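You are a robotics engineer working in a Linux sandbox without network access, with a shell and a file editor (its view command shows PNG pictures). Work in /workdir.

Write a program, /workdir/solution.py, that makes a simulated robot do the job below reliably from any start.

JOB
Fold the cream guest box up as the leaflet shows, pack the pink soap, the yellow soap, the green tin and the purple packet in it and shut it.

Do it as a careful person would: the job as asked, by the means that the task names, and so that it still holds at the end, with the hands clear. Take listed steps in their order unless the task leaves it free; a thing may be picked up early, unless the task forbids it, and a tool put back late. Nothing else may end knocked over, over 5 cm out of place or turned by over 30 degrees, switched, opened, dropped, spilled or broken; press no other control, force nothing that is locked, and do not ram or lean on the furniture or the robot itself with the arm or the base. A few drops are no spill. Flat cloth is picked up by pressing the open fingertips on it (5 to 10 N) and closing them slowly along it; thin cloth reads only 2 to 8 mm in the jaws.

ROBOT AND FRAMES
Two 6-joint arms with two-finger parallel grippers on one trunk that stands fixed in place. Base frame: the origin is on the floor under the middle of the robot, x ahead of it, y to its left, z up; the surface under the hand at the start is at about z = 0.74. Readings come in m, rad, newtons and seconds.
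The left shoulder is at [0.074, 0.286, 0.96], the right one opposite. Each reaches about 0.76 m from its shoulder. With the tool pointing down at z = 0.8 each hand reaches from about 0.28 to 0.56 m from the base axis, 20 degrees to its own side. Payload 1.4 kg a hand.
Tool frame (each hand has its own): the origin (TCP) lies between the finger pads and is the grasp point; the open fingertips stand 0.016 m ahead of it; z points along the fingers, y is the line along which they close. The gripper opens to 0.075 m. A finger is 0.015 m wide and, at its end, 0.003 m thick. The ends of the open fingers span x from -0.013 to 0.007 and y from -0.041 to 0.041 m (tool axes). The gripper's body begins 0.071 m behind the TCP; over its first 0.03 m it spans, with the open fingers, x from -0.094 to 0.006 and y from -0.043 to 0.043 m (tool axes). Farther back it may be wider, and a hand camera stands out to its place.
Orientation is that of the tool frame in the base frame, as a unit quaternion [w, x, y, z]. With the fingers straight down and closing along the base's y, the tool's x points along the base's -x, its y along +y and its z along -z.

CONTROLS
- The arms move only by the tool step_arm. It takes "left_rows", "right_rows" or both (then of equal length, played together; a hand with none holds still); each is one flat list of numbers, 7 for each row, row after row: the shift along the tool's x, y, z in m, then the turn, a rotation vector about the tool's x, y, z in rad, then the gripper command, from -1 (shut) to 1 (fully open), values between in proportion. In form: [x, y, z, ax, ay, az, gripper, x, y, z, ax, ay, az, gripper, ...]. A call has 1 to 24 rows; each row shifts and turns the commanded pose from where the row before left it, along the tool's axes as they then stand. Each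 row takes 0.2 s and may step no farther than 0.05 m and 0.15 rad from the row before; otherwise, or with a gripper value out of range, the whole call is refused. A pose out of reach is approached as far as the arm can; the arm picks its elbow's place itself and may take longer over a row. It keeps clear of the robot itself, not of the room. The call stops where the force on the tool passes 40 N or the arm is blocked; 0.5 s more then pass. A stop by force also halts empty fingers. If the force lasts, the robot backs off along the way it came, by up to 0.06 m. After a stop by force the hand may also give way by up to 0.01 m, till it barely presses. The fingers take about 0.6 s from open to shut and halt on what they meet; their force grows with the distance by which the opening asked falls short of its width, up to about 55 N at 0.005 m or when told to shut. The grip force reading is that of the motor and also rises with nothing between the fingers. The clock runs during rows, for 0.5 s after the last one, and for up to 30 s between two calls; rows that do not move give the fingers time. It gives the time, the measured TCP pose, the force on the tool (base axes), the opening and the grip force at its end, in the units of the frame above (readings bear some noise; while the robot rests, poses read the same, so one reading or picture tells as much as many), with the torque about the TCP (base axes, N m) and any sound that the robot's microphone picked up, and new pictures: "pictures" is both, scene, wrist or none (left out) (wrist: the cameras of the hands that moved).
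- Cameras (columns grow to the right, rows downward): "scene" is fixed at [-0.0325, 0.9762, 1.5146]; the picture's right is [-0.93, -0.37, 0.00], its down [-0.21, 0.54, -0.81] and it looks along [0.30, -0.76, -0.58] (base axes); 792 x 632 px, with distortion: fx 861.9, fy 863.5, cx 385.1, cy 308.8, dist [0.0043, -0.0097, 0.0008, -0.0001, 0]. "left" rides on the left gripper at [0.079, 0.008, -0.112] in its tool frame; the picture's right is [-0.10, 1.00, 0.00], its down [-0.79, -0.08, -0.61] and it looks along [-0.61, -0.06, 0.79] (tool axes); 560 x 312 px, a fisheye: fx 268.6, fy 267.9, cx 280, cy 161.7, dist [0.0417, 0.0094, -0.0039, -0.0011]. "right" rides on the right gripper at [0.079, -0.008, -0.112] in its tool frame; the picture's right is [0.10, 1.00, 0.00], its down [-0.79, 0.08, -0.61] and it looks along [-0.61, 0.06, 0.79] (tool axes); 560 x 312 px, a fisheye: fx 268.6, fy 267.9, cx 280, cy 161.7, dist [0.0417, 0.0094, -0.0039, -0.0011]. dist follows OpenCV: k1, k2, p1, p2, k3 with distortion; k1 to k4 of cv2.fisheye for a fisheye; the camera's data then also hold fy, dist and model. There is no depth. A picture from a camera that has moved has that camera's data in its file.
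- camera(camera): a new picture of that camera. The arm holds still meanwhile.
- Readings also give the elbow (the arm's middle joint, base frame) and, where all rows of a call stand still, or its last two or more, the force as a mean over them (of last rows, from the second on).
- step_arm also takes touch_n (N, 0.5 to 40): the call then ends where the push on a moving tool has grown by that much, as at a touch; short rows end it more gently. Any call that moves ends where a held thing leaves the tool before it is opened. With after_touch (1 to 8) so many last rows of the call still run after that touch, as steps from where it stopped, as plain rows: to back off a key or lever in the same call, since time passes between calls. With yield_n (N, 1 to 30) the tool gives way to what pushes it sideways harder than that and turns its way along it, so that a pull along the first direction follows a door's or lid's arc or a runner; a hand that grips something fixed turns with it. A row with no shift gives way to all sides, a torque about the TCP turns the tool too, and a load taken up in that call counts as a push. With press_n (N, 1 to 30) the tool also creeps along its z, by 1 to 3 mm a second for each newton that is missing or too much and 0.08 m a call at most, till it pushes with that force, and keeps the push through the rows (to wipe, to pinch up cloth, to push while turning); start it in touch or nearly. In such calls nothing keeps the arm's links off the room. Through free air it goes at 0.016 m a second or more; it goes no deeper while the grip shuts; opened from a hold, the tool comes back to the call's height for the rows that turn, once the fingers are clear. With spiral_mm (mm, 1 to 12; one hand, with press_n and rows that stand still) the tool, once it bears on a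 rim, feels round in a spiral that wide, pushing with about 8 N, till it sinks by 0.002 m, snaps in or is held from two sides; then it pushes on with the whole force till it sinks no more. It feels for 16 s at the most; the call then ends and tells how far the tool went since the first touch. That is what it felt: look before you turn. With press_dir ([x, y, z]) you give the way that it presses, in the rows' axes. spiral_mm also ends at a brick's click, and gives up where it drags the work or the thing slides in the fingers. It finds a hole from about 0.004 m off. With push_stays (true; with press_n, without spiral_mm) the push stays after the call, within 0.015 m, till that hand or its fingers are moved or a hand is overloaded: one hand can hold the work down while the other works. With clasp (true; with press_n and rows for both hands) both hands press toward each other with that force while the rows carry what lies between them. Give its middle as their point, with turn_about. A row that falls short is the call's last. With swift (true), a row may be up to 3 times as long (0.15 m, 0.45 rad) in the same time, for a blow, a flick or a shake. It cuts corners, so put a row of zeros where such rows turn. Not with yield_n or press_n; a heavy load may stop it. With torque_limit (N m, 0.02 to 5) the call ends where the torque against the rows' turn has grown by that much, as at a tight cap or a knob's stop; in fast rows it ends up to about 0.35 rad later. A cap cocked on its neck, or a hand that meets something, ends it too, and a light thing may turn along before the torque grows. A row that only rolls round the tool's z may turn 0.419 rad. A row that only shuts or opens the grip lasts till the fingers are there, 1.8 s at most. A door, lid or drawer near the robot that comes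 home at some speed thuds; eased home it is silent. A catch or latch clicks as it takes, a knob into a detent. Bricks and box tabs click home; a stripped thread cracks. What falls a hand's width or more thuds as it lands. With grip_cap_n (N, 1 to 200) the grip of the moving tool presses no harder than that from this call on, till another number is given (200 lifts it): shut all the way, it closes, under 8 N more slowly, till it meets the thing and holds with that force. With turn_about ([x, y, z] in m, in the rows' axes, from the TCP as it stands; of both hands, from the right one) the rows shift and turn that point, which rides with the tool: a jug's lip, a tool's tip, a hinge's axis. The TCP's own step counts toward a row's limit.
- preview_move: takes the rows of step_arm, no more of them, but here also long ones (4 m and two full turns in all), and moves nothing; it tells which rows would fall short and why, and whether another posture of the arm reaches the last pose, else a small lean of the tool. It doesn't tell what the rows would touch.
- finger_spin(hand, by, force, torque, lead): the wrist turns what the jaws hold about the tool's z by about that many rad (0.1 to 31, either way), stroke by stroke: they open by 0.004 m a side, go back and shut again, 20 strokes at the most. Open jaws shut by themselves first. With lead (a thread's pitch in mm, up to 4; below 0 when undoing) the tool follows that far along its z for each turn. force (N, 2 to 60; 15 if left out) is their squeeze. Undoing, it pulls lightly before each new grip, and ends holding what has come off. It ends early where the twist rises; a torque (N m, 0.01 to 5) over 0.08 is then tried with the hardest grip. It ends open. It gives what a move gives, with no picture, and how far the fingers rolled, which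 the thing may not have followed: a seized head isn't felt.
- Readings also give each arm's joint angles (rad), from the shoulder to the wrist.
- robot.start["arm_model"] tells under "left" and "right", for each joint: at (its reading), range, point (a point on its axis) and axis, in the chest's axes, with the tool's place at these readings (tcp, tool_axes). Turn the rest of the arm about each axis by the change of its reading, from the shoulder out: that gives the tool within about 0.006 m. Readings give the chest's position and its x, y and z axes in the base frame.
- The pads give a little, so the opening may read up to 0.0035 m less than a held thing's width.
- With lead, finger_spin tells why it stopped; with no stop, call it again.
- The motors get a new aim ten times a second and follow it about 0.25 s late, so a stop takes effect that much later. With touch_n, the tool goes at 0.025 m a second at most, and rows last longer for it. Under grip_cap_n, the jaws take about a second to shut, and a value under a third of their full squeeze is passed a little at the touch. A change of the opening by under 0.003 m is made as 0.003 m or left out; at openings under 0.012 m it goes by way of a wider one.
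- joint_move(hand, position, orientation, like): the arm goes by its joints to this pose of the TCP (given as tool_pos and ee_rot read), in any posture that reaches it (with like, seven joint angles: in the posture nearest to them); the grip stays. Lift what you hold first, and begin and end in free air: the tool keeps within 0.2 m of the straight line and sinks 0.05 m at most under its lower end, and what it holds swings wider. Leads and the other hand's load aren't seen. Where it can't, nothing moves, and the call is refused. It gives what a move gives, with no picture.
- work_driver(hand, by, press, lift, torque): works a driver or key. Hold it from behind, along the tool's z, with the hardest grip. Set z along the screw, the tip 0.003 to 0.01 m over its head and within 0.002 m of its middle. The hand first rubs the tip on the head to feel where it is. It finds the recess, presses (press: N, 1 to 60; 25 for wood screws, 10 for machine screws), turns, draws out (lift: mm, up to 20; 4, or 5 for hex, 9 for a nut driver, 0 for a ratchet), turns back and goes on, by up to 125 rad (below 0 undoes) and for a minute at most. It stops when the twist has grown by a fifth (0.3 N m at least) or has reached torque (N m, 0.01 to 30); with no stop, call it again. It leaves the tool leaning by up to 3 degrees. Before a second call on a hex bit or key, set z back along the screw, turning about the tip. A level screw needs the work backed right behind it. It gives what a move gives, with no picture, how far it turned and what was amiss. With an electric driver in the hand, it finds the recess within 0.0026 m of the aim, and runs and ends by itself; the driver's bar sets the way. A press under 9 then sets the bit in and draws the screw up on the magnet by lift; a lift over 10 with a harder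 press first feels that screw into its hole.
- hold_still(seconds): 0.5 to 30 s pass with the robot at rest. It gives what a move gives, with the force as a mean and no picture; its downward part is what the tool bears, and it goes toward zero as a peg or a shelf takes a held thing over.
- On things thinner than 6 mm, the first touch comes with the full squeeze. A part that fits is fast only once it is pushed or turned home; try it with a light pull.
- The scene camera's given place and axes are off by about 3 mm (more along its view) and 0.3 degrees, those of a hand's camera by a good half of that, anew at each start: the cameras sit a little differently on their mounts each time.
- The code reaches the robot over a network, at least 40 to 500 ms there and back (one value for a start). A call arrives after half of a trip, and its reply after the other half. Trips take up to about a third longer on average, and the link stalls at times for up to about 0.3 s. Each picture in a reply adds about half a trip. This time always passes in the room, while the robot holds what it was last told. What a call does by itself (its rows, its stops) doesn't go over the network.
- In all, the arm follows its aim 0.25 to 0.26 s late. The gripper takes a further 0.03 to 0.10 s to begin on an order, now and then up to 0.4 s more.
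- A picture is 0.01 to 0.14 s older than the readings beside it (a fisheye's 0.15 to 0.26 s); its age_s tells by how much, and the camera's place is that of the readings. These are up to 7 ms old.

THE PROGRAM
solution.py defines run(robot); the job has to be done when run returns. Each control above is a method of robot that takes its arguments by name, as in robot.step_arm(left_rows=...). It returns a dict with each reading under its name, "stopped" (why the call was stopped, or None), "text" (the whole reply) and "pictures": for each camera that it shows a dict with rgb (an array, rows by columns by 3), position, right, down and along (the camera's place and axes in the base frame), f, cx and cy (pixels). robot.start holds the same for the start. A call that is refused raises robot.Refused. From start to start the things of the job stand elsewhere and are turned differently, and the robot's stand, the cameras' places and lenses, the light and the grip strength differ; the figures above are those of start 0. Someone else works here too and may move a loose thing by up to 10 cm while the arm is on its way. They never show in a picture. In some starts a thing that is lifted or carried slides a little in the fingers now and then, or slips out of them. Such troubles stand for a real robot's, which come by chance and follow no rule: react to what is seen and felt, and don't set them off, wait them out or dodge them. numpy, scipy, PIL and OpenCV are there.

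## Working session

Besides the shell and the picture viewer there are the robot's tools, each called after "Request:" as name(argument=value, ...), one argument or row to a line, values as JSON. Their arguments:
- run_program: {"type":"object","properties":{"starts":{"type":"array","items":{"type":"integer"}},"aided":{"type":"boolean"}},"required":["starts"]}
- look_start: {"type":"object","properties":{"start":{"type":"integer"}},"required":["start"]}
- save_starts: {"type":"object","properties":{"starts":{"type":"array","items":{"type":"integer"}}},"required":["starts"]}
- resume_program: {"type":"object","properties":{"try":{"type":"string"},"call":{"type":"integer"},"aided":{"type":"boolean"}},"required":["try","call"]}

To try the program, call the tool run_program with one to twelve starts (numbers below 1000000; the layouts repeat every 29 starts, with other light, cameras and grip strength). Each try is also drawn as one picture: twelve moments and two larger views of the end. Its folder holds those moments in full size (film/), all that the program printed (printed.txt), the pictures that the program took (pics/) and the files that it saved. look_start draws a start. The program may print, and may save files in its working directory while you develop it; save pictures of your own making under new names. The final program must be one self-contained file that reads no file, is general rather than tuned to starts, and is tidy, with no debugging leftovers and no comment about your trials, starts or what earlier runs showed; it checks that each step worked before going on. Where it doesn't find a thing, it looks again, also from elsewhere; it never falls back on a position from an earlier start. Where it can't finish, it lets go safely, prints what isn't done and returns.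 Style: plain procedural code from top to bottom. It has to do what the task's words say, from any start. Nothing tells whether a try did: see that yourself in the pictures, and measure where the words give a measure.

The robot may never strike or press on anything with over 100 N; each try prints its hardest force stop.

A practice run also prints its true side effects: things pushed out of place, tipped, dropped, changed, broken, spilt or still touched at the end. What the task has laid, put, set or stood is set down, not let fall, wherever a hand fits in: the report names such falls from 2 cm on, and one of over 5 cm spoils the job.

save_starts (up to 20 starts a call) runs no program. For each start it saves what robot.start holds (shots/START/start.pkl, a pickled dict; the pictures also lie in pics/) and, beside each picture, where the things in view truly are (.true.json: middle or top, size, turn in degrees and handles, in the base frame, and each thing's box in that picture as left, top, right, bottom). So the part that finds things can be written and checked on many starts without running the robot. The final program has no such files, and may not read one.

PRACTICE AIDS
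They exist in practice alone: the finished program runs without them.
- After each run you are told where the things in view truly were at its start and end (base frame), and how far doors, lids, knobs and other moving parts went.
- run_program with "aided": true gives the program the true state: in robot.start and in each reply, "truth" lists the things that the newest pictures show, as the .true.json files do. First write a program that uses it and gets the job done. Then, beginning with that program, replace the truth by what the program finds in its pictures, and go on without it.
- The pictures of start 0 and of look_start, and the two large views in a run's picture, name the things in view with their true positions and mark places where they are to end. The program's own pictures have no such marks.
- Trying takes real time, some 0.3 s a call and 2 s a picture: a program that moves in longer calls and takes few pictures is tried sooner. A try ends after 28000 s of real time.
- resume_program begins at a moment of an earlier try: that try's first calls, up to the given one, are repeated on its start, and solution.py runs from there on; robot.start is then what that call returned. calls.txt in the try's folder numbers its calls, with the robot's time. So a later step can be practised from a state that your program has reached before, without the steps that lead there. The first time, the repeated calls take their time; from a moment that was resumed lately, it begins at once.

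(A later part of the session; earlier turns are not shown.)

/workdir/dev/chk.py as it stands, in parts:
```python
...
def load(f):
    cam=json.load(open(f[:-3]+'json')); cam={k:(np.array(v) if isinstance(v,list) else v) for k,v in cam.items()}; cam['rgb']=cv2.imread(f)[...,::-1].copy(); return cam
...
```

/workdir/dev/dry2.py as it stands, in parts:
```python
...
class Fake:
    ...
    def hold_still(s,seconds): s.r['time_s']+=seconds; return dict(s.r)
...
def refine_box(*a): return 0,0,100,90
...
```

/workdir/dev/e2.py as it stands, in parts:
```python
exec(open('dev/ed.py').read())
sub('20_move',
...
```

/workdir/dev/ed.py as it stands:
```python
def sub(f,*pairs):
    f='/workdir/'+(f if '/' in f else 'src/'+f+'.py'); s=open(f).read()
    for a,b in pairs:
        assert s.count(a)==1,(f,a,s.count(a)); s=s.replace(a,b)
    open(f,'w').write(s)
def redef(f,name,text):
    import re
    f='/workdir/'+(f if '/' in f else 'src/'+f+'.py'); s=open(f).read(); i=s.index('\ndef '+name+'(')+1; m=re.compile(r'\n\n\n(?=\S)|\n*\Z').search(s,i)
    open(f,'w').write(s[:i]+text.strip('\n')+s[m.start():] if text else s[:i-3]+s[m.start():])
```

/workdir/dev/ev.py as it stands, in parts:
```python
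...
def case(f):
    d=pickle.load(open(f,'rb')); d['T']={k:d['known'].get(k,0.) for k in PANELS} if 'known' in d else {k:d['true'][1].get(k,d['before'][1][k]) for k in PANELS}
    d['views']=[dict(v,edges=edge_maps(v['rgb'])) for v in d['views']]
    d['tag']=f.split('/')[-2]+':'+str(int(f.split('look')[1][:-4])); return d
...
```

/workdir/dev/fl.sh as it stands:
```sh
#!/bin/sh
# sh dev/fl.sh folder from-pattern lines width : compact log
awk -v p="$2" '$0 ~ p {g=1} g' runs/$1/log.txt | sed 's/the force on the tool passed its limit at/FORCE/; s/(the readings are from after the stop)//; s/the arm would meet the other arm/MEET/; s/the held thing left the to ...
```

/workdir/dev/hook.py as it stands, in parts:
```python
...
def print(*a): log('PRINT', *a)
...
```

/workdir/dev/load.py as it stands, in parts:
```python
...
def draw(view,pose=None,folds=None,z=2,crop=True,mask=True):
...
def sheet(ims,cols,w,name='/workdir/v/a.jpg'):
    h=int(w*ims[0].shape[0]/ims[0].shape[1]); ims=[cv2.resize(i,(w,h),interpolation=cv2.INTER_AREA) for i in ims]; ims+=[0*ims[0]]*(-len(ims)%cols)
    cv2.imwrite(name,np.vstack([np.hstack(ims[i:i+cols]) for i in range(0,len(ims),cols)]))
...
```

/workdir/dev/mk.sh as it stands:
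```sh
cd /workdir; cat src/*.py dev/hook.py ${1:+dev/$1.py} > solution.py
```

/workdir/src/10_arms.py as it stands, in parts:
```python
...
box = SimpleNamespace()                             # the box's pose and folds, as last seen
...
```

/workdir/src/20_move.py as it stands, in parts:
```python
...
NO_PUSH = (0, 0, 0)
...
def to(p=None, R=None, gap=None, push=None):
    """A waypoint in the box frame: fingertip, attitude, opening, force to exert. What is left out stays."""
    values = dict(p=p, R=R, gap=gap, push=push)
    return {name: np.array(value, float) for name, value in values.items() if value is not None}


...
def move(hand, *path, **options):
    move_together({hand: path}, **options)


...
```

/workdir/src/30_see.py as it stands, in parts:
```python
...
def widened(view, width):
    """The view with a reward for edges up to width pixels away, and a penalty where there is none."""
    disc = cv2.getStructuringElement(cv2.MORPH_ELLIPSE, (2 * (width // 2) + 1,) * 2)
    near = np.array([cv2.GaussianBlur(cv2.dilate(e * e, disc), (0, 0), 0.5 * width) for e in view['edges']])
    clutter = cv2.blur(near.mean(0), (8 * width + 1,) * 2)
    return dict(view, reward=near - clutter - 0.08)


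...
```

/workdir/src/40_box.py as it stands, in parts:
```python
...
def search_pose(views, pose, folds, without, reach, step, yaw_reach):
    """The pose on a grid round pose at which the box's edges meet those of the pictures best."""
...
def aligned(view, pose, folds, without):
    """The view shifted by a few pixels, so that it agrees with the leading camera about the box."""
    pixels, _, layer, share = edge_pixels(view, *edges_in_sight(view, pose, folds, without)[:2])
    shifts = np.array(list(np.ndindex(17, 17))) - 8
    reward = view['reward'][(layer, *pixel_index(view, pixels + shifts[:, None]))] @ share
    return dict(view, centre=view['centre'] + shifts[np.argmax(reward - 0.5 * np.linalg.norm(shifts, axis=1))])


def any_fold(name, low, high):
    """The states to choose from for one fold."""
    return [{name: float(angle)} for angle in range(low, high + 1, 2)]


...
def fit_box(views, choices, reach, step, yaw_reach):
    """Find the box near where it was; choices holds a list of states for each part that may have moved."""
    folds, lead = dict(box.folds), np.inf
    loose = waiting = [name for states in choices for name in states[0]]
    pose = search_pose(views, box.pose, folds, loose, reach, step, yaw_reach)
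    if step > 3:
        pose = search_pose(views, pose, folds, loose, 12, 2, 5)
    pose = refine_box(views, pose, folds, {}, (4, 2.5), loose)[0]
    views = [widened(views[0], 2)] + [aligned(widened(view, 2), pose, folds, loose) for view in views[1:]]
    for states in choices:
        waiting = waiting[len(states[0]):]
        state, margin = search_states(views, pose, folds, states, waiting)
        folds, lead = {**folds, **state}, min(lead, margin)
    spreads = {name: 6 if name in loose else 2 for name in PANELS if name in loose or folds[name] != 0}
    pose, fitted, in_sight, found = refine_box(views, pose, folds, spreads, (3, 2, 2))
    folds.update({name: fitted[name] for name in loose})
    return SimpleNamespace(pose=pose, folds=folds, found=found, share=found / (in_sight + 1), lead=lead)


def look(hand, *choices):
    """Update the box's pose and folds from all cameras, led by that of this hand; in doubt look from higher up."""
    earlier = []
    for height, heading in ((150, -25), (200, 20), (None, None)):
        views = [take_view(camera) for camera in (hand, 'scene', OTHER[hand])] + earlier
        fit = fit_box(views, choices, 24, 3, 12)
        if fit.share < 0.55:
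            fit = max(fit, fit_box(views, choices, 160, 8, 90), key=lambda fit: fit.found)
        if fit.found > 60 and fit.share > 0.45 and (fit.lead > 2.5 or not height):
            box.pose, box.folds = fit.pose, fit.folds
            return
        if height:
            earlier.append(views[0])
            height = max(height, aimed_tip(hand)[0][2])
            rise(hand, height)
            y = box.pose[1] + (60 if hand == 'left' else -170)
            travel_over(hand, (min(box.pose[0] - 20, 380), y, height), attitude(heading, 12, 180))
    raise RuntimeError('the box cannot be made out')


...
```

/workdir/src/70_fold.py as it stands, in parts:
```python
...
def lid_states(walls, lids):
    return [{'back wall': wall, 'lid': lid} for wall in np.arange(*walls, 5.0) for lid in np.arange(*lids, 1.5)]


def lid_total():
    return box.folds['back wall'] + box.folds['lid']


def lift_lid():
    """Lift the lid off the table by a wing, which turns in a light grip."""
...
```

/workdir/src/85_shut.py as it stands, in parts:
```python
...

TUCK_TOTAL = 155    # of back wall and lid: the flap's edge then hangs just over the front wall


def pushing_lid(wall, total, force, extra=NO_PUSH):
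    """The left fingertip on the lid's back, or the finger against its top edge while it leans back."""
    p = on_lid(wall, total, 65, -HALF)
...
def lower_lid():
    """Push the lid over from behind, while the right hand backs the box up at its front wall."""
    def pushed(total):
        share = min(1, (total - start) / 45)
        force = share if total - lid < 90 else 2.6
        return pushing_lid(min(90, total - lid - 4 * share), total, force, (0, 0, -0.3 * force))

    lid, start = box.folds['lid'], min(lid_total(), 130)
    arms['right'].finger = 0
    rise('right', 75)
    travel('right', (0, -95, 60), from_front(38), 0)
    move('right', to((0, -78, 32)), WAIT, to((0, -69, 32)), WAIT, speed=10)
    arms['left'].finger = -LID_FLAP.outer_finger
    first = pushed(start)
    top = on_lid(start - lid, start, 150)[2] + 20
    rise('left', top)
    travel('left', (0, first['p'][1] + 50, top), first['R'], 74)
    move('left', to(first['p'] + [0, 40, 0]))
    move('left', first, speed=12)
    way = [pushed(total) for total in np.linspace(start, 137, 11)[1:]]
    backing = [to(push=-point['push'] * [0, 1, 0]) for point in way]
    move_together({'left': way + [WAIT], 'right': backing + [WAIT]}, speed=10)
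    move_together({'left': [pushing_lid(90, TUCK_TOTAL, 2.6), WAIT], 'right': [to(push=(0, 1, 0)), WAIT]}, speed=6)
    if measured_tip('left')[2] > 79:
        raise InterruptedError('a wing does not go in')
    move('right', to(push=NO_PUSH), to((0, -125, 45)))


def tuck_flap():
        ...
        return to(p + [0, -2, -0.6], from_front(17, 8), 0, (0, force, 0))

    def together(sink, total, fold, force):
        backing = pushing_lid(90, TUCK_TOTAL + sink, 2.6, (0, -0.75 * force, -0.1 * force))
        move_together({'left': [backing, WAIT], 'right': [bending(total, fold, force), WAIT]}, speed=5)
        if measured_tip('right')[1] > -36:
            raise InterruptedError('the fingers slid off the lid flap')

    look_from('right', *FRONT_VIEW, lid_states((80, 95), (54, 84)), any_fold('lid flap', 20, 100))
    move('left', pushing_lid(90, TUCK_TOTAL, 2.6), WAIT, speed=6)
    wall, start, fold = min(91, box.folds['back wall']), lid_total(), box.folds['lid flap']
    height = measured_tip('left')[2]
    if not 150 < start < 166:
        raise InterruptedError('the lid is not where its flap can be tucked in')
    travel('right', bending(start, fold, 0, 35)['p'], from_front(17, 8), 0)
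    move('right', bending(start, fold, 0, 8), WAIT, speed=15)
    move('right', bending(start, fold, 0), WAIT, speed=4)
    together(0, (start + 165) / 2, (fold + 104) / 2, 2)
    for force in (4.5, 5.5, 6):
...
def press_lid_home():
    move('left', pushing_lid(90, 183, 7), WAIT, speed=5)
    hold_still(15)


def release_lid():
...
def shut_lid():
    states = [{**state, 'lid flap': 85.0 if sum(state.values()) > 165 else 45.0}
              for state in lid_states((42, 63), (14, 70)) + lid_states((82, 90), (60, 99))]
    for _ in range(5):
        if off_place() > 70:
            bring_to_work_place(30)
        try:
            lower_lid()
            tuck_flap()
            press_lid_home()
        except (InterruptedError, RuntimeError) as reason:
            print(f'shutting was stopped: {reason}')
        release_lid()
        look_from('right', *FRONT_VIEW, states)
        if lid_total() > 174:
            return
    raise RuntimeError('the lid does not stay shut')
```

Request:
resume_program(
  try="069_start128",
  call=720,
  aided=true,
)

```text
start 128: the program ran to its end; ended at 1321 s after 42 calls; force stops 1, the hardest at 41 N; side effects: none; picture: runs/070_start128/film.png
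truly, at the start (base frame, m): cream guest box middle [0.382, 0.158, 0.741], turned 165.0 degrees; pink soap middle [0.391, -0.279, 0.756], turned 34.0 degrees; cream guest box inside top [0.382, 0.157, 0.743], turned 165.0 degrees; yellow soap middle [0.461, -0.232, 0.756], turned 34.0 degrees; green tin middle [0.349, -0.216, 0.755], turned 34.0 degrees; purple packet middle [0.419, -0.169, 0.756], turned 34.0 degrees; cream guest box right lid wing middle [0.246, 0.018, 0.741], turned to 0.0 degrees (shut 90.0, open 0.0); cream guest box right back ear middle [0.258, 0.102, 0.741], turned to 0.0 degrees (shut 90.0, open 0.0); cherry wood tray middle [0.405, -0.224, 0.746], turned 34.0 degrees; cream guest box lid middle [0.34, -0.004, 0.741], turned to 0.0 degrees (shut 90.0, open 0.0); cream guest box back wall middle [0.36, 0.075, 0.741], turned to -0.0 degrees (shut 90.0, open 0.0); cream guest box lid flap middle [0.32, -0.078, 0.741], turned to 0.0 degrees (shut 90.0, open 0.0); cream guest box right side middle [0.279, 0.185, 0.741], turned to 0.0 degrees (shut 90.0, open 0.0); cream guest box left lid wing middle [0.432, -0.03, 0.741], turned to 0.0 degrees (shut 90.0, open 0.0); cream guest box left back ear middle [0.463, 0.049, 0.741], turned to 0.0 degrees (shut 90.0, open 0.0); cream guest box right front ear middle [0.302, 0.27, 0.741], turned to -0.0 degrees (shut 90.0, open 0.0)
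truly, at the end (base frame, m): cream guest box middle [0.362, 0.087, 0.741], turned -7.0 degrees; cream guest box inside top [0.363, 0.089, 0.743], turned -7.0 degrees; cream guest box back wall middle [0.371, 0.154, 0.761], turned to 87.1 degrees (shut 90.0, open 0.0); cream guest box left back ear middle [0.306, 0.158, 0.761], turned to 89.7 degrees (shut 90.0, open 0.0); cream guest box lid middle [0.363, 0.094, 0.777], turned to 96.0 degrees (shut 90.0, open 0.0); cream guest box wall top middle [0.355, 0.024, 0.781], turned to 84.2 degrees (shut 90.0, open 0.0); cream guest box front wall middle [0.354, 0.021, 0.761], turned to 89.2 degrees (shut 90.0, open 0.0); cream guest box inner wall middle [0.355, 0.028, 0.762], turned to 94.7 degrees (shut 90.0, open 0.0); cream guest box right lid wing middle [0.445, 0.082, 0.763], turned to 89.1 degrees (shut 90.0, open 0.0); cream guest box lid flap middle [0.356, 0.032, 0.759], turned to 83.3 degrees (shut 90.0, open 0.0); cream guest box left lid wing middle [0.285, 0.102, 0.763], turned to 102.0 degrees (shut 90.0, open 0.0); cream guest box left front ear middle [0.293, 0.031, 0.761], turned to 89.5 degrees (shut 90.0, open 0.0); cream guest box right side middle [0.448, 0.077, 0.761], turned to 89.7 degrees (shut 90.0, open 0.0); cream guest box left side middle [0.276, 0.097, 0.761], turned to 89.7 degrees (shut 90.0, open 0.0); cherry wood tray middle [0.405, -0.224, 0.746], turned 34.0 degrees
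truly, parts that move: cream guest box right lid wing turns from 90 (shut) to 0 (open) degrees: 0 at the start, 0 to 170.1 on the way, 89.1 at the end; cream guest box right back ear turns from 90 (shut) to 0 (open) degrees: 0 at the start, -14.6 to 146.4 on the way, 90.1 at the end; cream guest box lid turns from 90 (shut) to 0 (open) degrees: 0 at the start, -2.1 to 96 on the way, 96 at the end; cream guest box back wall turns from 90 (shut) to 0 (open) degrees: -0 at the start, -0.3 to 90.7 on the way, 87.1 at the end; cream guest box lid flap turns from 90 (shut) to 0 (open) degrees: 0 at the start, 0 to 109.1 on the way, 83.3 at the end; cream guest box right side turns from 90 (shut) to 0 (open) degrees: 0 at the start, 0 to 142.9 on the way, 89.7 at the end; cream guest box left lid wing turns from 90 (shut) to 0 (open) degrees: 0 at the start, 0 to 172 on the way, 102 at the end; cream guest box left back ear turns from 90 (shut) to 0 (open) degrees: 0 at the start, -10.2 to 146.4 on the way, 89.7 at the end
```

```bash
cd /workdir && sh dev/fl.sh 070_start128 'MARK tuck_flap' 24 150 | sed 's/g7[45].[0-9]\/[0-9] *//; s/g0.0\/[0-9]* *//'
```

```text
1240 MARK tuck_flap call 728
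1244 LOOK52 376,80,-6 e-10.0,1.2,-0.2 326/0.57/6  (90) BW=78(91) LID=83(68) rw=102(89) fl=55(55)
1248 . tuck_flap l:-7.2,9.7,64.0 F-2,-0,2 box-10,1,-0 LID=69
1251 . tuck_flap r:-0.1,-67.4,72.7 F-2,-1,-2 box-10,1,-0 
1252 . tuck_flap r:-0.4,-64.5,66.9 F0,-2,1 box-9,2,-0 LID=72 fl=60
1254 . together l:-1.8,7.4,63.7 F1,1,-0 r:1.3,-53.4,59.5 F0,-3,1 box-8,9,1 BW=88 LID=76 fl=74
1255 . together l:-1.6,8.4,63.2 F-1,4,2 r:0.5,-43.6,55.2 F-1,-5,1 box-8,9,1 BW=85 LID=79 fl=100
1257 . together l:-1.5,7.6,58.6 F-4,6,3 r:0.8,-43.7,48.3 F0,-5,1 box-8,9,1 LID=82 fl=102
1258 . together l:-1.2,5.7,52.6 F-1,4,1 r:0.3,-44.1,37.3 F1,-3,-0 box-8,9,1 LID=86
1261 . tuck_flap l:-0.7,4.7,50.7 F-2,1,3 r:-0.4,-95.1,68.6 F2,1,-0 box-10,6,-1 fl=89
1262 . press_lid l:-0.5,3.7,37.8 F-1,0,8 box-10,6,-1 BW=88 LID=95 fl=84
1279 . release_l l:-1.0,2.6,38.2 F0,1,2 r:-0.4,-110.5,69.4 F1,1,1 box-10,6,-1 
1282 . release_l l:1.5,136.4,157.9 F-0,-0,-1 box-10,6,-1 
1320 LOOK53 376,80,-6 e-9.5,6.3,-1.2 278/0.35/11 278/0.35/11 317/0.33/11 318/0.33/11 395/0.30/14 395/0.30/14  BW=78(87) LID=83(96) rw=102(89) fl=55(83
1320 ERR RuntimeError('the box cannot be made out') [('look', 837), ('look', 2129), ('look_from', 844), ('shut_lid', 2033), ('g', 2162), ('main', 2197
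1320 END cpu 39 
```

View /workdir/runs/069_start130/film.png

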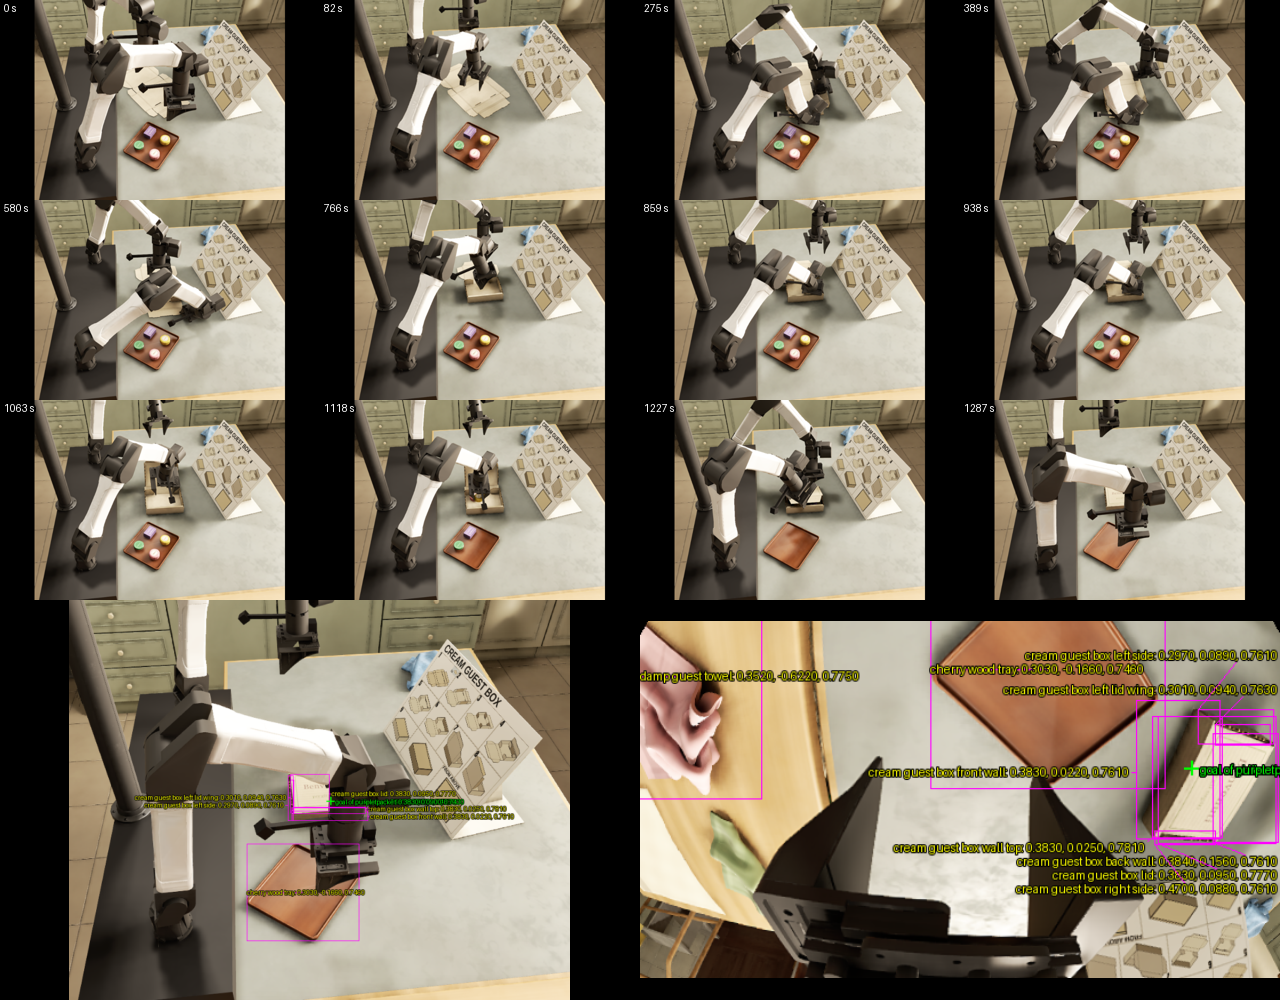

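```bash
cd /workdir && export OMP_NUM_THREADS=1 OPENBLAS_NUM_THREADS=1 && cat dev/sl.py | head -20; python3 dev/sl.py 070_start128:52 070_start128:53; grep LOOK runs/069_start128/log.txt | tail -12 | cut -c1-100; sed -n '/^def panel_frames/,/^def fit_box/p' src/40_box.py | head -5; grep -n '^def ' src/40_box.py src/30_see.py src/50_cal.py | cut -d: -f3 | tr '\n' ' '
```

```text
"""show looks: python3 dev/sl.py run_start:n ..."""
exec(open('/workdir/dev/load.py').read())
ims=[]
for a in sys.argv[1:]:
    r,n=a.split(':'); d=pickle.load(open(f'/workdir/runs/{r}/look{int(n):02d}.pkl','rb'))
    ims+=[draw(dict(v,edges=edge_maps(v['rgb'])),*d['after']) for v in d['views']]
sheet(ims,3,560)
939 LOOK42 378,150,-4 e-4.1,-2.9,0.1 411/0.60/99  WT=88(83) IW=91(96) fl=-0(0)
957 LOOK43 378,148,-4 e-4.0,-1.3,0.1 437/0.62/39  WT=88(83) IW=91(96) fl=16(18)
977 LOOK44 378,149,-4 e-3.8,-1.7,0.0 442/0.62/41  WT=88(83) IW=91(96) fl=54(55)
992 LOOK45 378,148,-4 e-2.8,-0.1,0.0 344/0.56/35  WT=88(83) BW=18(19) LID=12 rw=102(89)
1024 LOOK46 378,146,-4 e-3.3,2.3,0.2 387/0.64/9  WT=88(83) BW=49(48) LID=13
1052 LOOK47 366,79,-6 e0.4,-1.1,0.1 344/0.58/99 
1077 LOOK48 366,80,-6 e0.9,-1.9,0.1 281/0.50/99 303/0.55/99 
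1120 LOOK49 367,80,-6 e-0.6,-2.3,0.1 351/0.55/99 
1172 LOOK50 366,80,-6 e0.5,-1.7,0.1 321/0.58/99  rw=102(89)
1208 LOOK51 366,79,-6 e-0.1,-1.3,0.1 365/0.57/99  rw=102(89)
1245 LOOK52 374,80,-6 e-7.1,0.9,0.2 291/0.53/5 292/0.54/7  BW=91(91) LID=68(68) rw=102(89) fl=51(55)
1304 LOOK53 374,80,-6 e-17.1,-55.5,-10.8 203/0.33/3 266/0.42/8 234/0.30/5 383/0.45/2 276/0.29/20 480
def panel_frames(pose, folds):
    """The rotation and shift that take each panel from the flat blank to its place on the table."""
    turns, shifts = [rot_z(pose[2])], [np.array([pose[0], pose[1], 0])]
    for name, panel in PANELS.items():
        parent, pivot = NUMBER[panel['parent']], panel['outline'][0]
def panel_table() def chart_of_panels() def panel_at(points) def edge_samples() def panel_frames(pose, folds) def box_edges(view, pose, folds) def behind_card(view, pose, folds, points, wanted) def hangs_on(name, others) def edges_in_sight(view, pose, folds, without=()) def search_pose(views, pose, folds, without, reach, step, yaw_reach) def aligned(view, pose, folds, without) def any_fold(name, low, high) def search_states(views, pose, folds, states, without) def refine_box(views, pose, folds, spreads, reaches, without=()) def fit_box(views, choices, reach, step, yaw_reach) def look(hand, *choices) def look_from(hand, p, R, *choices) def camera_of(picture) def project(view, points) def turned(view, vector) def hand_camera(hand, q, errors) def robot_mask(view, camera) def edge_maps(rgb) def take_view(camera) def pixel_index(view, pixels) def edge_pixels(view, points, tangents) def widened(view, width) def edge_reward(view, points, tangents) def nearest_edges(view, points, tangents, reach) def robust_fit(misfit, weights, x, expected, spread, tolerance) def travel_over(hand, p, R, gap=75) def step_aside(hand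) def match_blank(view) def fit_arm(hand, sightings) def find_blank() def calibrate(count) 
```

View /workdir/v/a.jpg

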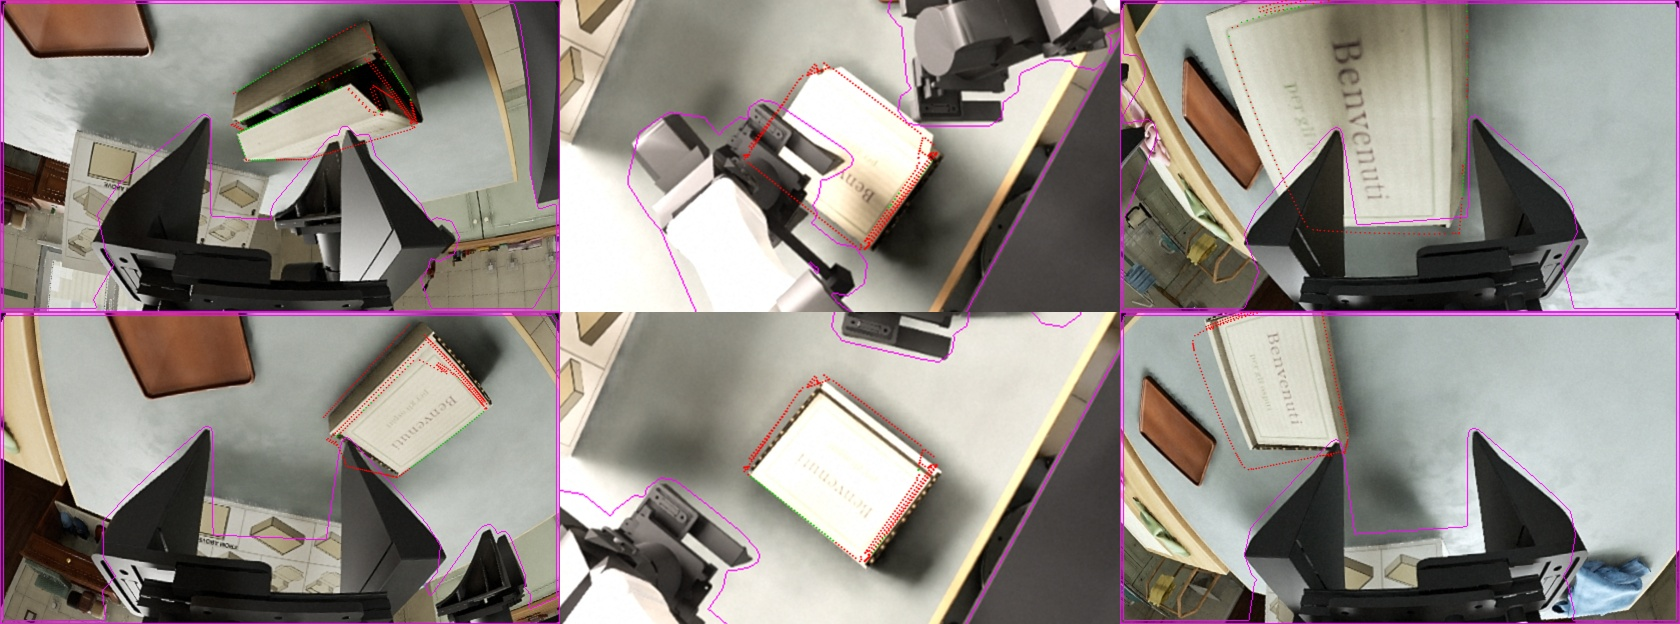

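```bash
cd /workdir && sed -n '/^def edge_samples/,/^def fit_box/p' src/40_box.py; cat dev/ev.py
```

```text
def edge_samples():
    """Points along all cut edges and hinges of the flat blank."""
    rows = []
    for name, panel in PANELS.items():
        outline = panel['outline']
        children = [NUMBER[child] for child in PANELS if PANELS[child]['parent'] == name]
        for i, end in enumerate(outline):
            length, tangent = np.linalg.norm(end - outline[i - 1]), unit(end - outline[i - 1])
            outward = np.cross(tangent, [0, 0, 1])
            for s in np.linspace(4, length - 4, int(length / 4 - 0.5) * (length > 9)):
                point = end - s * tangent
                neighbour = panel_at(point + 3.5 * outward)
                if neighbour not in children:
                    rows.append((point, tangent, outward, NUMBER[name], NUMBER[panel['parent']], i == 0, neighbour))
    names = 'point', 'tangent', 'outward', 'panel', 'parent', 'hinge', 'neighbour'
    return SimpleNamespace(**{name: np.array(column) for name, column in zip(names, zip(*rows))})


SAMPLES = edge_samples()
RIM = SAMPLES.neighbour < 0


def panel_frames(pose, folds):
    """The rotation and shift that take each panel from the flat blank to its place on the table."""
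    turns, shifts = [rot_z(pose[2])], [np.array([pose[0], pose[1], 0])]
    for name, panel in PANELS.items():
        parent, pivot = NUMBER[panel['parent']], panel['outline'][0]
        turns.append(turns[parent] @ rotation(panel['axis'] * np.radians(folds[name])))
        shifts.append(shifts[parent] + (turns[parent] - turns[-1]) @ pivot)
    return np.array(turns), np.array(shifts)


def box_edges(view, pose, folds):
    """Points on the lines that the box shows from a camera, their tangents, and which of them face it.

    A cut edge shows the line of its nearer face and, where the cut is in sight, that of the farther
    one as well. A hinge shows as a line where it forms the outline.
    """
    turns, shifts = panel_frames(pose, folds)
    own = turns[SAMPLES.panel]
    points, tangents, outward = (np.einsum('nij,nj->ni', own, v)
                                 for v in (SAMPLES.point, SAMPLES.tangent, SAMPLES.outward))
    points += shifts[SAMPLES.panel]
    sight = unit(view['p'] - points)
    nearer = own[:, :, 2] * np.sign((own[:, :, 2] * sight).sum(1, keepdims=True))
    sideways = unit(np.cross(tangents, sight))
    sideways *= np.sign((sideways * outward).sum(1, keepdims=True))
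    in_outline = (np.einsum('nij,nj->ni', turns[SAMPLES.parent], SAMPLES.outward) * sideways).sum(1) < 0
    in_slit = ~RIM & ((turns[SAMPLES.neighbour][:, :, 2] * own[:, :, 2]).sum(1) > 0.997)
    first = points + HALF * np.where(SAMPLES.hinge[:, None], sideways, nearer)
    facing = np.r_[np.where(SAMPLES.hinge, in_outline, ~in_slit),
                   ~SAMPLES.hinge & ~in_slit & ((outward * sight).sum(1) > 0.1)]
    return np.vstack([first, points - HALF * nearer]), np.vstack([tangents, tangents]), facing


def behind_card(view, pose, folds, points, wanted):
    """Which of the points of box_edges other wanted panels hide."""
    turns, shifts = panel_frames(pose, folds)
    local = (points - shifts[:, None]) @ turns
    sight = unit(view['p'] - points) @ turns
    distance = (HALF - local[..., 2]) / (sight[..., 2] + 1e-9)
    numbers = np.arange(len(turns))[:, None]
    hit = (panel_at(local + distance[..., None] * sight) == numbers) & (distance > 0)
    return (hit & (numbers != np.tile(SAMPLES.panel, 2)))[wanted].any(0)


def hangs_on(name, others):
    return name in others or name in PANELS and hangs_on(PANELS[name]['parent'], others)


def edges_in_sight(view, pose, folds, without=()):
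    points, tangents, facing = box_edges(view, pose, folds)
    wanted = np.array([not hangs_on(name, without) for name in NUMBER])
    hidden = behind_card(view, pose, folds, points, wanted)
    chosen = np.flatnonzero(wanted[np.tile(SAMPLES.panel, 2)] & facing & ~hidden)
    return points[chosen], tangents[chosen], chosen


# ---------------------------------------------------------------------------------- seeing the box

def search_pose(views, pose, folds, without, reach, step, yaw_reach):
    """The pose on a grid round pose at which the box's edges meet those of the pictures best."""
    views = [widened(view, max(2, round(step * (1.5 if view['fisheye'] else 1)))) for view in views]
    offsets = np.arange(-reach, reach + 0.1, step)
    shifts = np.array([(x, y, 0) for x in offsets for y in offsets])
    stride = 2 + step // 3
    best, best_reward = pose, -np.inf
    for yaw in np.arange(-yaw_reach, yaw_reach + 0.1, step / 2):
        reward = -(np.linalg.norm(shifts, axis=1) / reach + abs(yaw) / yaw_reach)
        for view in views:
            points, tangents, _ = edges_in_sight(view, pose + [0, 0, yaw], folds, without)
            reward += stride * edge_reward(view, points[::stride] + shifts[:, None], tangents[::stride])
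        if reward.max() > best_reward:
            best, best_reward = pose + shifts[reward.argmax()] + [0, 0, yaw], reward.max()
    return best


def aligned(view, pose, folds, without):
    """The view shifted by a few pixels, so that it agrees with the leading camera about the box."""
    pixels, _, layer, share = edge_pixels(view, *edges_in_sight(view, pose, folds, without)[:2])
    shifts = np.array(list(np.ndindex(17, 17))) - 8
    reward = view['reward'][(layer, *pixel_index(view, pixels + shifts[:, None]))] @ share
    return dict(view, centre=view['centre'] + shifts[np.argmax(reward - 0.5 * np.linalg.norm(shifts, axis=1))])


def any_fold(name, low, high):
    """The states to choose from for one fold."""
    return [{name: float(angle)} for angle in range(low, high + 1, 2)]


def search_states(views, pose, folds, states, without):
    """The state that explains most edges which no other panel explains, and its lead over all unlike it."""
    moving = np.array([hangs_on(name, states[0]) for name in NUMBER])[np.tile(SAMPLES.panel, 2)]
    rewards = np.zeros(len(states))
    for view in views:
        points, tangents, _ = edges_in_sight(view, pose, folds, [*without, *states[0]])
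        strokes = project(view, points[:, None] + tangents[:, None] * [[-2], [2]]).round().astype(np.int32)
        taken = cv2.polylines(np.zeros(view['hidden'].shape, np.uint8), list(strokes), False, 1, 5) > 0
        for number, state in enumerate(states):
            points, tangents, chosen = edges_in_sight(view, pose, {**folds, **state}, without)
            pixels, _, layer, share = edge_pixels(view, points, tangents)
            index = pixel_index(view, pixels)
            reward = view['reward'][(layer, *index)]
            rewards[number] += np.where(moving[chosen] & taken[index], np.minimum(reward, 0), reward) @ share
    angles = np.cumsum([list(state.values()) for state in states], 1)
    unlike = abs(angles - angles[rewards.argmax()]).max(1) > 14
    return states[rewards.argmax()], rewards.max() - rewards[unlike].max(initial=-np.inf)


def refine_box(views, pose, folds, spreads, reaches, without=()):
    """Fit the pose and the folds named in spreads; also tell how many edge points are in sight and found."""
    def unpack(x):
        slips = x[3 + len(spreads):].reshape(-1, 2)
        return (x[:3], {**folds, **dict(zip(spreads, x[3:]))},
                [dict(view, centre=view['centre'] + slip) for view, slip in zip(views, slips)])

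    def misfit(x):
        x_pose, x_folds, x_views = unpack(x)
        return np.concatenate([((project(view, box_edges(view, x_pose, x_folds)[0][chosen]) - pixels) * normals).sum(1)
                               for view, (chosen, pixels, normals) in zip(x_views, matches)])

    x = expected = np.r_[pose, [folds[name] for name in spreads], np.zeros(2 * len(views))]
    spread = np.r_[10, 10, 5, list(spreads.values()), 0.15, 0.15, np.ones(2 * len(views) - 2)]
    for reach in reaches:
        now_pose, now_folds, now_views = unpack(x)
        matches, clear, share = [], [], []
        for view in now_views:
            points, tangents, chosen = edges_in_sight(view, now_pose, now_folds, without)
            pixels, normals, clearness = nearest_edges(view, points, tangents, reach)
            matches.append((chosen, pixels, normals))
            clear = np.r_[clear, clearness]
            share = np.r_[share, edge_pixels(view, points, tangents)[3]]
        x = robust_fit(misfit, 2 * clear, x, expected, spread, 0.4 * reach)
    found = share @ ((abs(misfit(x)) < 1.3) & (clear > 0.12 * share))
    return (*unpack(x)[:2], share.sum(), found)


def fit_box(views, choices, reach, step, yaw_reach):
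"""replay saved looks: python3 dev/ev.py 'glob' [part nparts]"""
exec(open('/workdir/dev/load.py').read())
SH={'left side':'LS','right side':'RS','left front ear':'lfe','right front ear':'rfe','left back ear':'lbe','right back ear':'rbe','front wall':'FW','wall top':'WT','inner wall':'IW','back wall':'BW','lid':'LID','left lid wing':'lw','right lid wing':'rw','lid flap':'fl'}
def case(f):
    d=pickle.load(open(f,'rb')); d['T']={k:d['known'].get(k,0.) for k in PANELS} if 'known' in d else {k:d['true'][1].get(k,d['before'][1][k]) for k in PANELS}
    d['views']=[dict(v,edges=edge_maps(v['rgb'])) for v in d['views']]
    d['tag']=f.split('/')[-2]+':'+str(int(f.split('look')[1][:-4])); return d
if __name__=='__main__':
    fs=sorted(sum((glob.glob(f'/workdir/runs/{g}/look*.pkl') for g in sys.argv[1].split(',')),[]))
    if len(sys.argv)>2: fs=fs[int(sys.argv[2])::int(sys.argv[3])]
    E=[]
    for f in fs:
        d=case(f); T=d['T']
        if not d['loose']: continue
        if isinstance(d['loose'],dict):
            ch=[any_fold(k,*v) for k,v in d['loose'].items()]
            if 'front wall' in d['loose']: ch=[FRONT_STATES]
        else: ch=d['loose']
        d['loose']=[k for s in ch for k in s[0]]
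        box.pose=d['before'][0]; box.folds={k:(v if k in d['loose'] or abs(v-T[k])<7 else T[k]) for k,v in d['before'][1].items()}
        if np.linalg.norm((box.pose-d['true'][0])[:2])>20: box.pose=d['true'][0]+[8,-8,3]
        t0=time.time(); r=fit_box(d['views'],ch,24,3,12); p,fo=r.pose,r.folds; t0=time.time()-t0
        e=max(abs(fo[k]-T[k]) for k in d['loose']); ep=np.r_[(p-d['true'][0])[:2],wrapped(p[2]-d['true'][0][2])]; E.append(e)
        if e>5 or abs(ep).max()>5 or r.lead<5 or r.share<.56: print(d['tag'],ep,f'{t0:.0f}s {r.share:.2f} lead{r.lead:.1f}',*[f'{SH[k]}={fo[k]:.0f}({T[k]:.0f})' for k in d['loose']])
    print(len(E),np.percentile(E,[50,75,90]))
```

```bash
cd /workdir && export OMP_NUM_THREADS=1 OPENBLAS_NUM_THREADS=1 && cat > /tmp/a.py <<'E'
__name__='x'
exec(open('/workdir/dev/ev.py').read())
d=case('/workdir/runs/070_start128/look53.pkl')
box.pose,box.folds=d['before']; print(d['true'][0])
ims=[]
for a in ((24,3,12),):
    r=fit_box(d['views'],d['loose'],*a); print(r.pose,r.found,r.share,[round(r.folds[k]) for k in ('back wall','lid','lid flap')])
    ims+=[draw(v,r.pose,r.folds) for v in d['views']]
f={**box.folds,'back wall':87,'lid':96,'lid flap':83}
p,f,n,k=refine_box(d['views'],d['true'][0],f,{'lid':2},(4,3,2,2)); print(p,n,k)
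ims+=[draw(v,p,f) for v in d['views']]
sheet(ims,3,560)
E
python3 /tmp/a.py
```

```text
[367.2  87.1  -6.8]
[373.6  93.6  -6.9] 242.5709131099578 0.3160972595887321 [51, 17, 47]
[368.5  85.3  -6.6] 624.2877227666568 419.2224726143761
```

View /workdir/v/a.jpg

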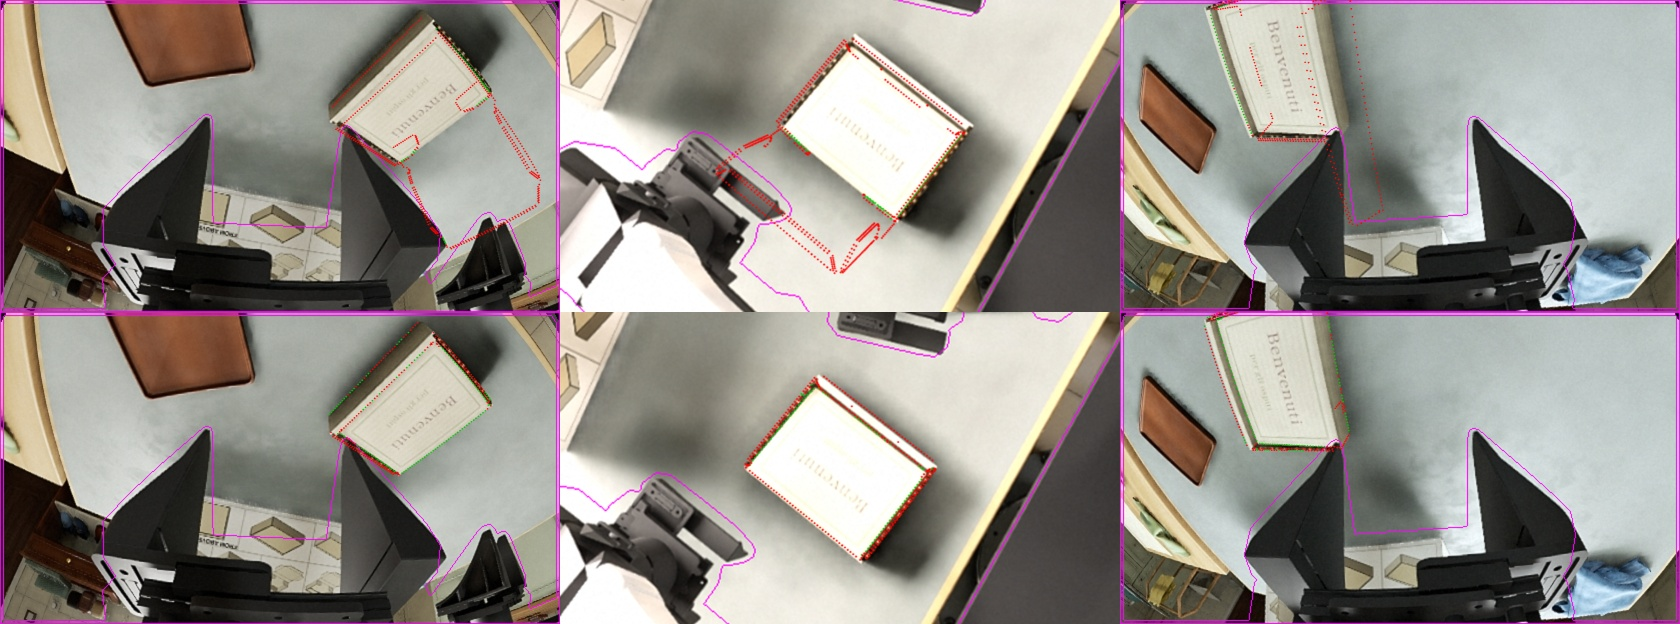

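```bash
cd /workdir && export OMP_NUM_THREADS=1 OPENBLAS_NUM_THREADS=1 && python3 - <<'E'
exec(open('dev/ed.py').read())
sub('40_box',("def fit_box(views, choices, reach, step, yaw_reach):","def fit_box(views, choices, reach, step, yaw_reach, as_expected=False):"),
("""    pose = search_pose(views, box.pose, folds, loose, reach, step, yaw_reach)
    if step > 3:
        pose = search_pose(views, pose, folds, loose, 12, 2, 5)
    pose = refine_box(views, pose, folds, {}, (4, 2.5), loose)[0]
    views = [widened(views[0], 2)] + [aligned(widened(view, 2), pose, folds, loose) for view in views[1:]]
""","""    unsure = [] if as_expected else loose
    pose = search_pose(views, box.pose, folds, unsure, reach, step, yaw_reach)
    if step > 3:
        pose = search_pose(views, pose, folds, unsure, 12, 2, 5)
    pose = refine_box(views, pose, folds, {}, (4, 2.5), unsure)[0]
    views = [widened(views[0], 2)] + [aligned(widened(view, 2), pose, folds, unsure) for view in views[1:]]
"""),
("fit = fit_box(views, choices, 24, 3, 12)","fit = fit_box(views, choices, 24, 3, 12, as_expected=lid_total() > 140)     # the lid then hides the rest"),
("def look(hand, *choices):","def lid_total():\n    return box.folds['back wall'] + box.folds['lid']\n\n\ndef look(hand, *choices):"))
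sub('70_fold',("def lid_total():\n    return box.folds['back wall'] + box.folds['lid']\n\n\n",""))
sub('85_shut',("TUCK_TOTAL = 155    # of back wall and lid: the flap's edge then hangs just over the front wall\n",
"""TUCK_TOTAL = 155    # of back wall and lid: the flap's edge then hangs just over the front wall
LOWERED_LID = {'back wall': 90.0, 'lid': 68.5, 'lid flap': 54.0}
SHUT_LID = {'back wall': 87.0, 'lid': 96.0, 'lid flap': 84.0}
RELEASED_LID = {'back wall': 52.0, 'lid': 50.0, 'lid flap': 50.0}
"""),
("    move('right', to(push=NO_PUSH), to((0, -125, 45)))\n","    box.folds.update(LOWERED_LID)\n    move('right', to(push=NO_PUSH), to((0, -125, 45)))\n"),
("lid_states((80, 95), (54, 84))","lid_states((85, 91), (54, 84))"),
("wall, start, fold = min(91, box.folds['back wall']), lid_total()","wall, start, fold = np.clip(box.folds['back wall'], 86, 91), lid_total()"),
("    hold_still(15)\n","    hold_still(15)\n    box.folds.update(SHUT_LID)\n"),
("            print(f'shutting was stopped: {reason}')\n","            print(f'shutting was stopped: {reason}')\n            box.folds.update(RELEASED_LID)\n"))
E
sh dev/mk.sh x5; cat > /tmp/a.py <<'E'
__name__='x'
exec(open('/workdir/dev/ev.py').read())
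states = [{**state, 'lid flap': 85.0 if sum(state.values()) > 165 else 45.0} for state in lid_states((42, 63), (14, 70)) + lid_states((82, 90), (60, 99))]
for f in sorted(glob.glob('/workdir/runs/069_*/look[45]*.pkl')+glob.glob('/workdir/runs/070_*/look*.pkl'))[int(sys.argv[1])::2]:
    k=pickle.load(open(f,'rb'))['known']; t=k.get('back wall',0)+k.get('lid',0)
    if t<95 or k['lid flap']<30: continue
    d=case(f); box.pose,box.folds=d['before']; T=d['T']
    if np.linalg.norm((box.pose-d['true'][0])[:2])>22: continue
    tuck=len(d['loose'])==2
    if tuck and t<150: continue
    box.folds.update(LOWERED_LID if tuck else SHUT_LID)
    r=fit_box(d['views'],[lid_states((85, 91), (54, 84)), any_fold('lid flap', 20, 100)] if tuck else [states],24,3,12,True)
    print(d['tag'][2:].replace('_start',' '),(r.pose-d['true'][0]).round(),f'{r.share:.2f} {r.lead:.0f}',f"{r.folds['back wall']+r.folds['lid']:.0f}({t:.0f})",*[f'{r.folds[k]:.0f}({T[k]:.0f})' for k in ('back wall','lid flap')])
E
python3 /tmp/a.py 0 > /tmp/o0 & python3 /tmp/a.py 1 > /tmp/o1; wait; sort /tmp/o0 /tmp/o1
```

```text
0 128:52 [ 0. -1.  0.] 0.72 19 158(158) 92(91) 56(55)
0 128:53 [ 1. -2.  0.] 0.74 52 183(183) 86(87) 85(83)
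9 116:46 [-2. -1.  0.] 0.75 23 159(159) 93(91) 59(55)
9 116:47 [0. 1. 0.] 0.83 12 157(158) 87(84) 59(55)
9 116:48 [-2. -3.  0.] 0.70 39 185(183) 90(87) 85(83)
9 118:52 [ 0. -5. -1.] 0.71 21 159(159) 90(91) 59(54)
9 118:53 [-1. -3. -0.] 0.64 37 184(183) 90(87) 85(83)
9 121:52 [-1. -1. -0.] 0.83 16 158(158) 91(91) 55(55)
9 121:53 [-2. -1. -1.] 0.69 13 102(102) 63(52) 44(42)
9 121:54 [-1. -1. -0.] 0.69 16 160(160) 86(84) 45(42)
9 121:55 [-1. -0.  0.] 0.62 28 184(183) 89(87) 85(83)
9 122:48 [-0. -0.  0.] 0.78 20 158(158) 91(91) 58(55)
9 122:49 [-1. -1. -1.] 0.69 12 104(104) 62(52) 42(39)
9 122:50 [-0. -0. -0.] 0.80 22 160(160) 86(84) 41(39)
9 122:51 [-0. -2.  0.] 0.65 45 183(183) 84(87) 85(83)
9 128:52 [-1. -1. -0.] 0.73 15 158(158) 92(91) 57(55)
9 130:50 [-1. -1.  0.] 0.76 16 158(157) 92(91) 55(54)
9 130:51 [-1. -3. -0.] 0.64 36 184(183) 87(87) 85(83)
9 131:51 [ 0. -2. -0.] 0.77 20 158(158) 92(91) 58(56)
9 131:52 [ 0. -2. -0.] 0.83 21 157(157) 85(84) 61(56)
9 131:53 [ 1. -2. -0.] 0.70 36 184(183) 89(87) 85(83)
9 132:52 [-1. -0.  1.] 0.64 11 156(156) 94(91) 63(55)
9 135:47 [0. 0. 1.] 0.70 11 158(157) 89(91) 57(55)
9 135:48 [-2. -3.  0.] 0.64 42 184(183) 89(87) 85(83)
9 136:46 [ 0. -3. -0.] 0.79 12 158(158) 90(91) 59(55)
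9 139:48 [-1. -3.  0.] 0.69 17 158(157) 91(91) 56(54)
9 139:49 [-1. -3. -0.] 0.70 23 102(103) 58(52) 39(42)
9 139:50 [-1. -3. -0.] 0.70 22 160(160) 88(84) 43(42)
9 139:51 [-1. -3.  1.] 0.66 39 183(183) 88(87) 85(83)
```

```bash
cd /workdir && sed -n '1,/^def pinch_up/p' src/60_flaps.py; sed -n '/^def travel_over/,/^def match_blank/p' src/50_cal.py
```

```text
# ---------------------------------------------------------------------------------- creasing flaps

# Folded card springs back by about two fifths, so a fold that has to stay upright is first bent far
# beyond. Each stage: fold, share of the free lean (inward below 0), opening, force, its dip.
SIDE_STAGES = [(136, -1, 10, 8.5, 50), (137, -0.4, 18, 8.5, 54), (138, 1, 24, 9, 60), (138, 1, 24, 9, 60),
               (141, 1, 24, 11, 68), (145, 1, 24, 14, 72)]
WING_STAGES = [(145, -1, 10, 9, 55), (154, -0.4, 18, 8, 66), (158, 0, 22, 7, 72), (158, 0, 22, 7, 72)]


def flap_of(name, hinge, outward, heading, length):
    """A panel whose hinge lies on the table, and the heading with which the left hand works on it."""
    direction = np.r_[cos_sin(outward), 0]
    return SimpleNamespace(name=name, hinge=np.r_[hinge, 0], outward=outward, direction=direction, heading=heading,
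                           length=length, outer_finger=np.sign(attitude(heading)[:, 1] @ direction))


def side_flap(sign, heading=-90):
    return flap_of(SIDE[sign] + ' side', (86.5 * sign, 0), 90 - 90 * sign, heading, 39.3)


def wing_flap(sign):
    return flap_of(SIDE[sign] + ' lid wing', (82.1 * sign, 178), 90 - 90 * sign, 90, 31.2)


FRONT_FLAP = flap_of('wall top', (-15, -105.6), -90, 0, 45.4)
LID_FLAP = flap_of('lid flap', (0, 228.7), 90, 0, 30.3)


def beside(flap, outward, height=CARD):
    return flap.hinge + outward * flap.direction + [0, 0, height]


def on_flap(flap, fold, radius, off=0):
    """A point of the folded flap, or off its outer face."""
    return beside(flap, *(radius * cos_sin(fold) + off * cos_sin(fold - 90) + [0, HALF]))


def leaning(flap, lean):
    return attitude(flap.heading, lean, flap.outward)


def free_lean(flap, p, wanted, pose):
    """As much of the wanted lean, outward or (below 0) inward, as the left arm can make at p."""
    if can_hold('left', p, leaning(flap, wanted), pose):
        return wanted
    lean = 0
    for share in (1 / 2, 1 / 4, 1 / 8, 1 / 16):
        if can_hold('left', p, leaning(flap, lean + share * wanted), pose):
            lean += share * wanted
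    return lean


def look_at_flap(flap, low, high, mishaps=0):
    """See how far a flap is folded; after each mishap, look from another place."""
    look_from('left', beside(flap, (15, -20)[mishaps % 2], 95), leaning(flap, 0), any_fold(flap.name, low, high))


def pin(hand, p, R, force):
    """Hold the box down with the shut fingers."""
    arms[hand].finger = 0
    rise(hand, 70)
    travel(hand, np.add(p, [0, 0, 65]), R, 0)
    move(hand, to(np.add(p, [0, 0, 10])), speed=25)
    move(hand, to(p), to(push=(0, 0, -3)), to(push=(0, 0, -force)), speed=5)
    arms[hand].pinning = p, R, force


def unpin(hand):
    """Fingertips that have dug into the card may cling to it: work them free, and see that the box stays."""
    def edges_in_place():
        in_sight, found = refine_box([take_view(hand)], box.pose, box.folds, {}, (5, 3, 2))[2:]
        return found / (in_sight + 1)

    arms[hand].pinning = None
    before, height = edges_in_place(), aimed_tip(hand)[0][2]
    move(hand, to(gap=14, push=(0, 0, -3)), WAIT, WAIT, WAIT)
    rise(hand, height + 14)
    for _ in range(3):
        move(hand, to(gap=0), WAIT, WAIT, to(gap=16), WAIT, WAIT)
        rise(hand, height + 34)
        if edges_in_place() > 0.6 * before:
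            break
    rise(hand, height + 67)


def pinch_up(flap):
def travel_over(hand, p, R, gap=75):
    """Travel to a waypoint that is given in the robot's frame."""
    arms[hand].finger = 0
    rise(hand, min(p[2], 75))
    travel(hand, into_box(p, box.pose), rot_z(-box.pose[2]) @ R, gap)


def step_aside(hand):
    travel_over(hand, ASIDE[hand], attitude(0))


def match_blank(view):
```

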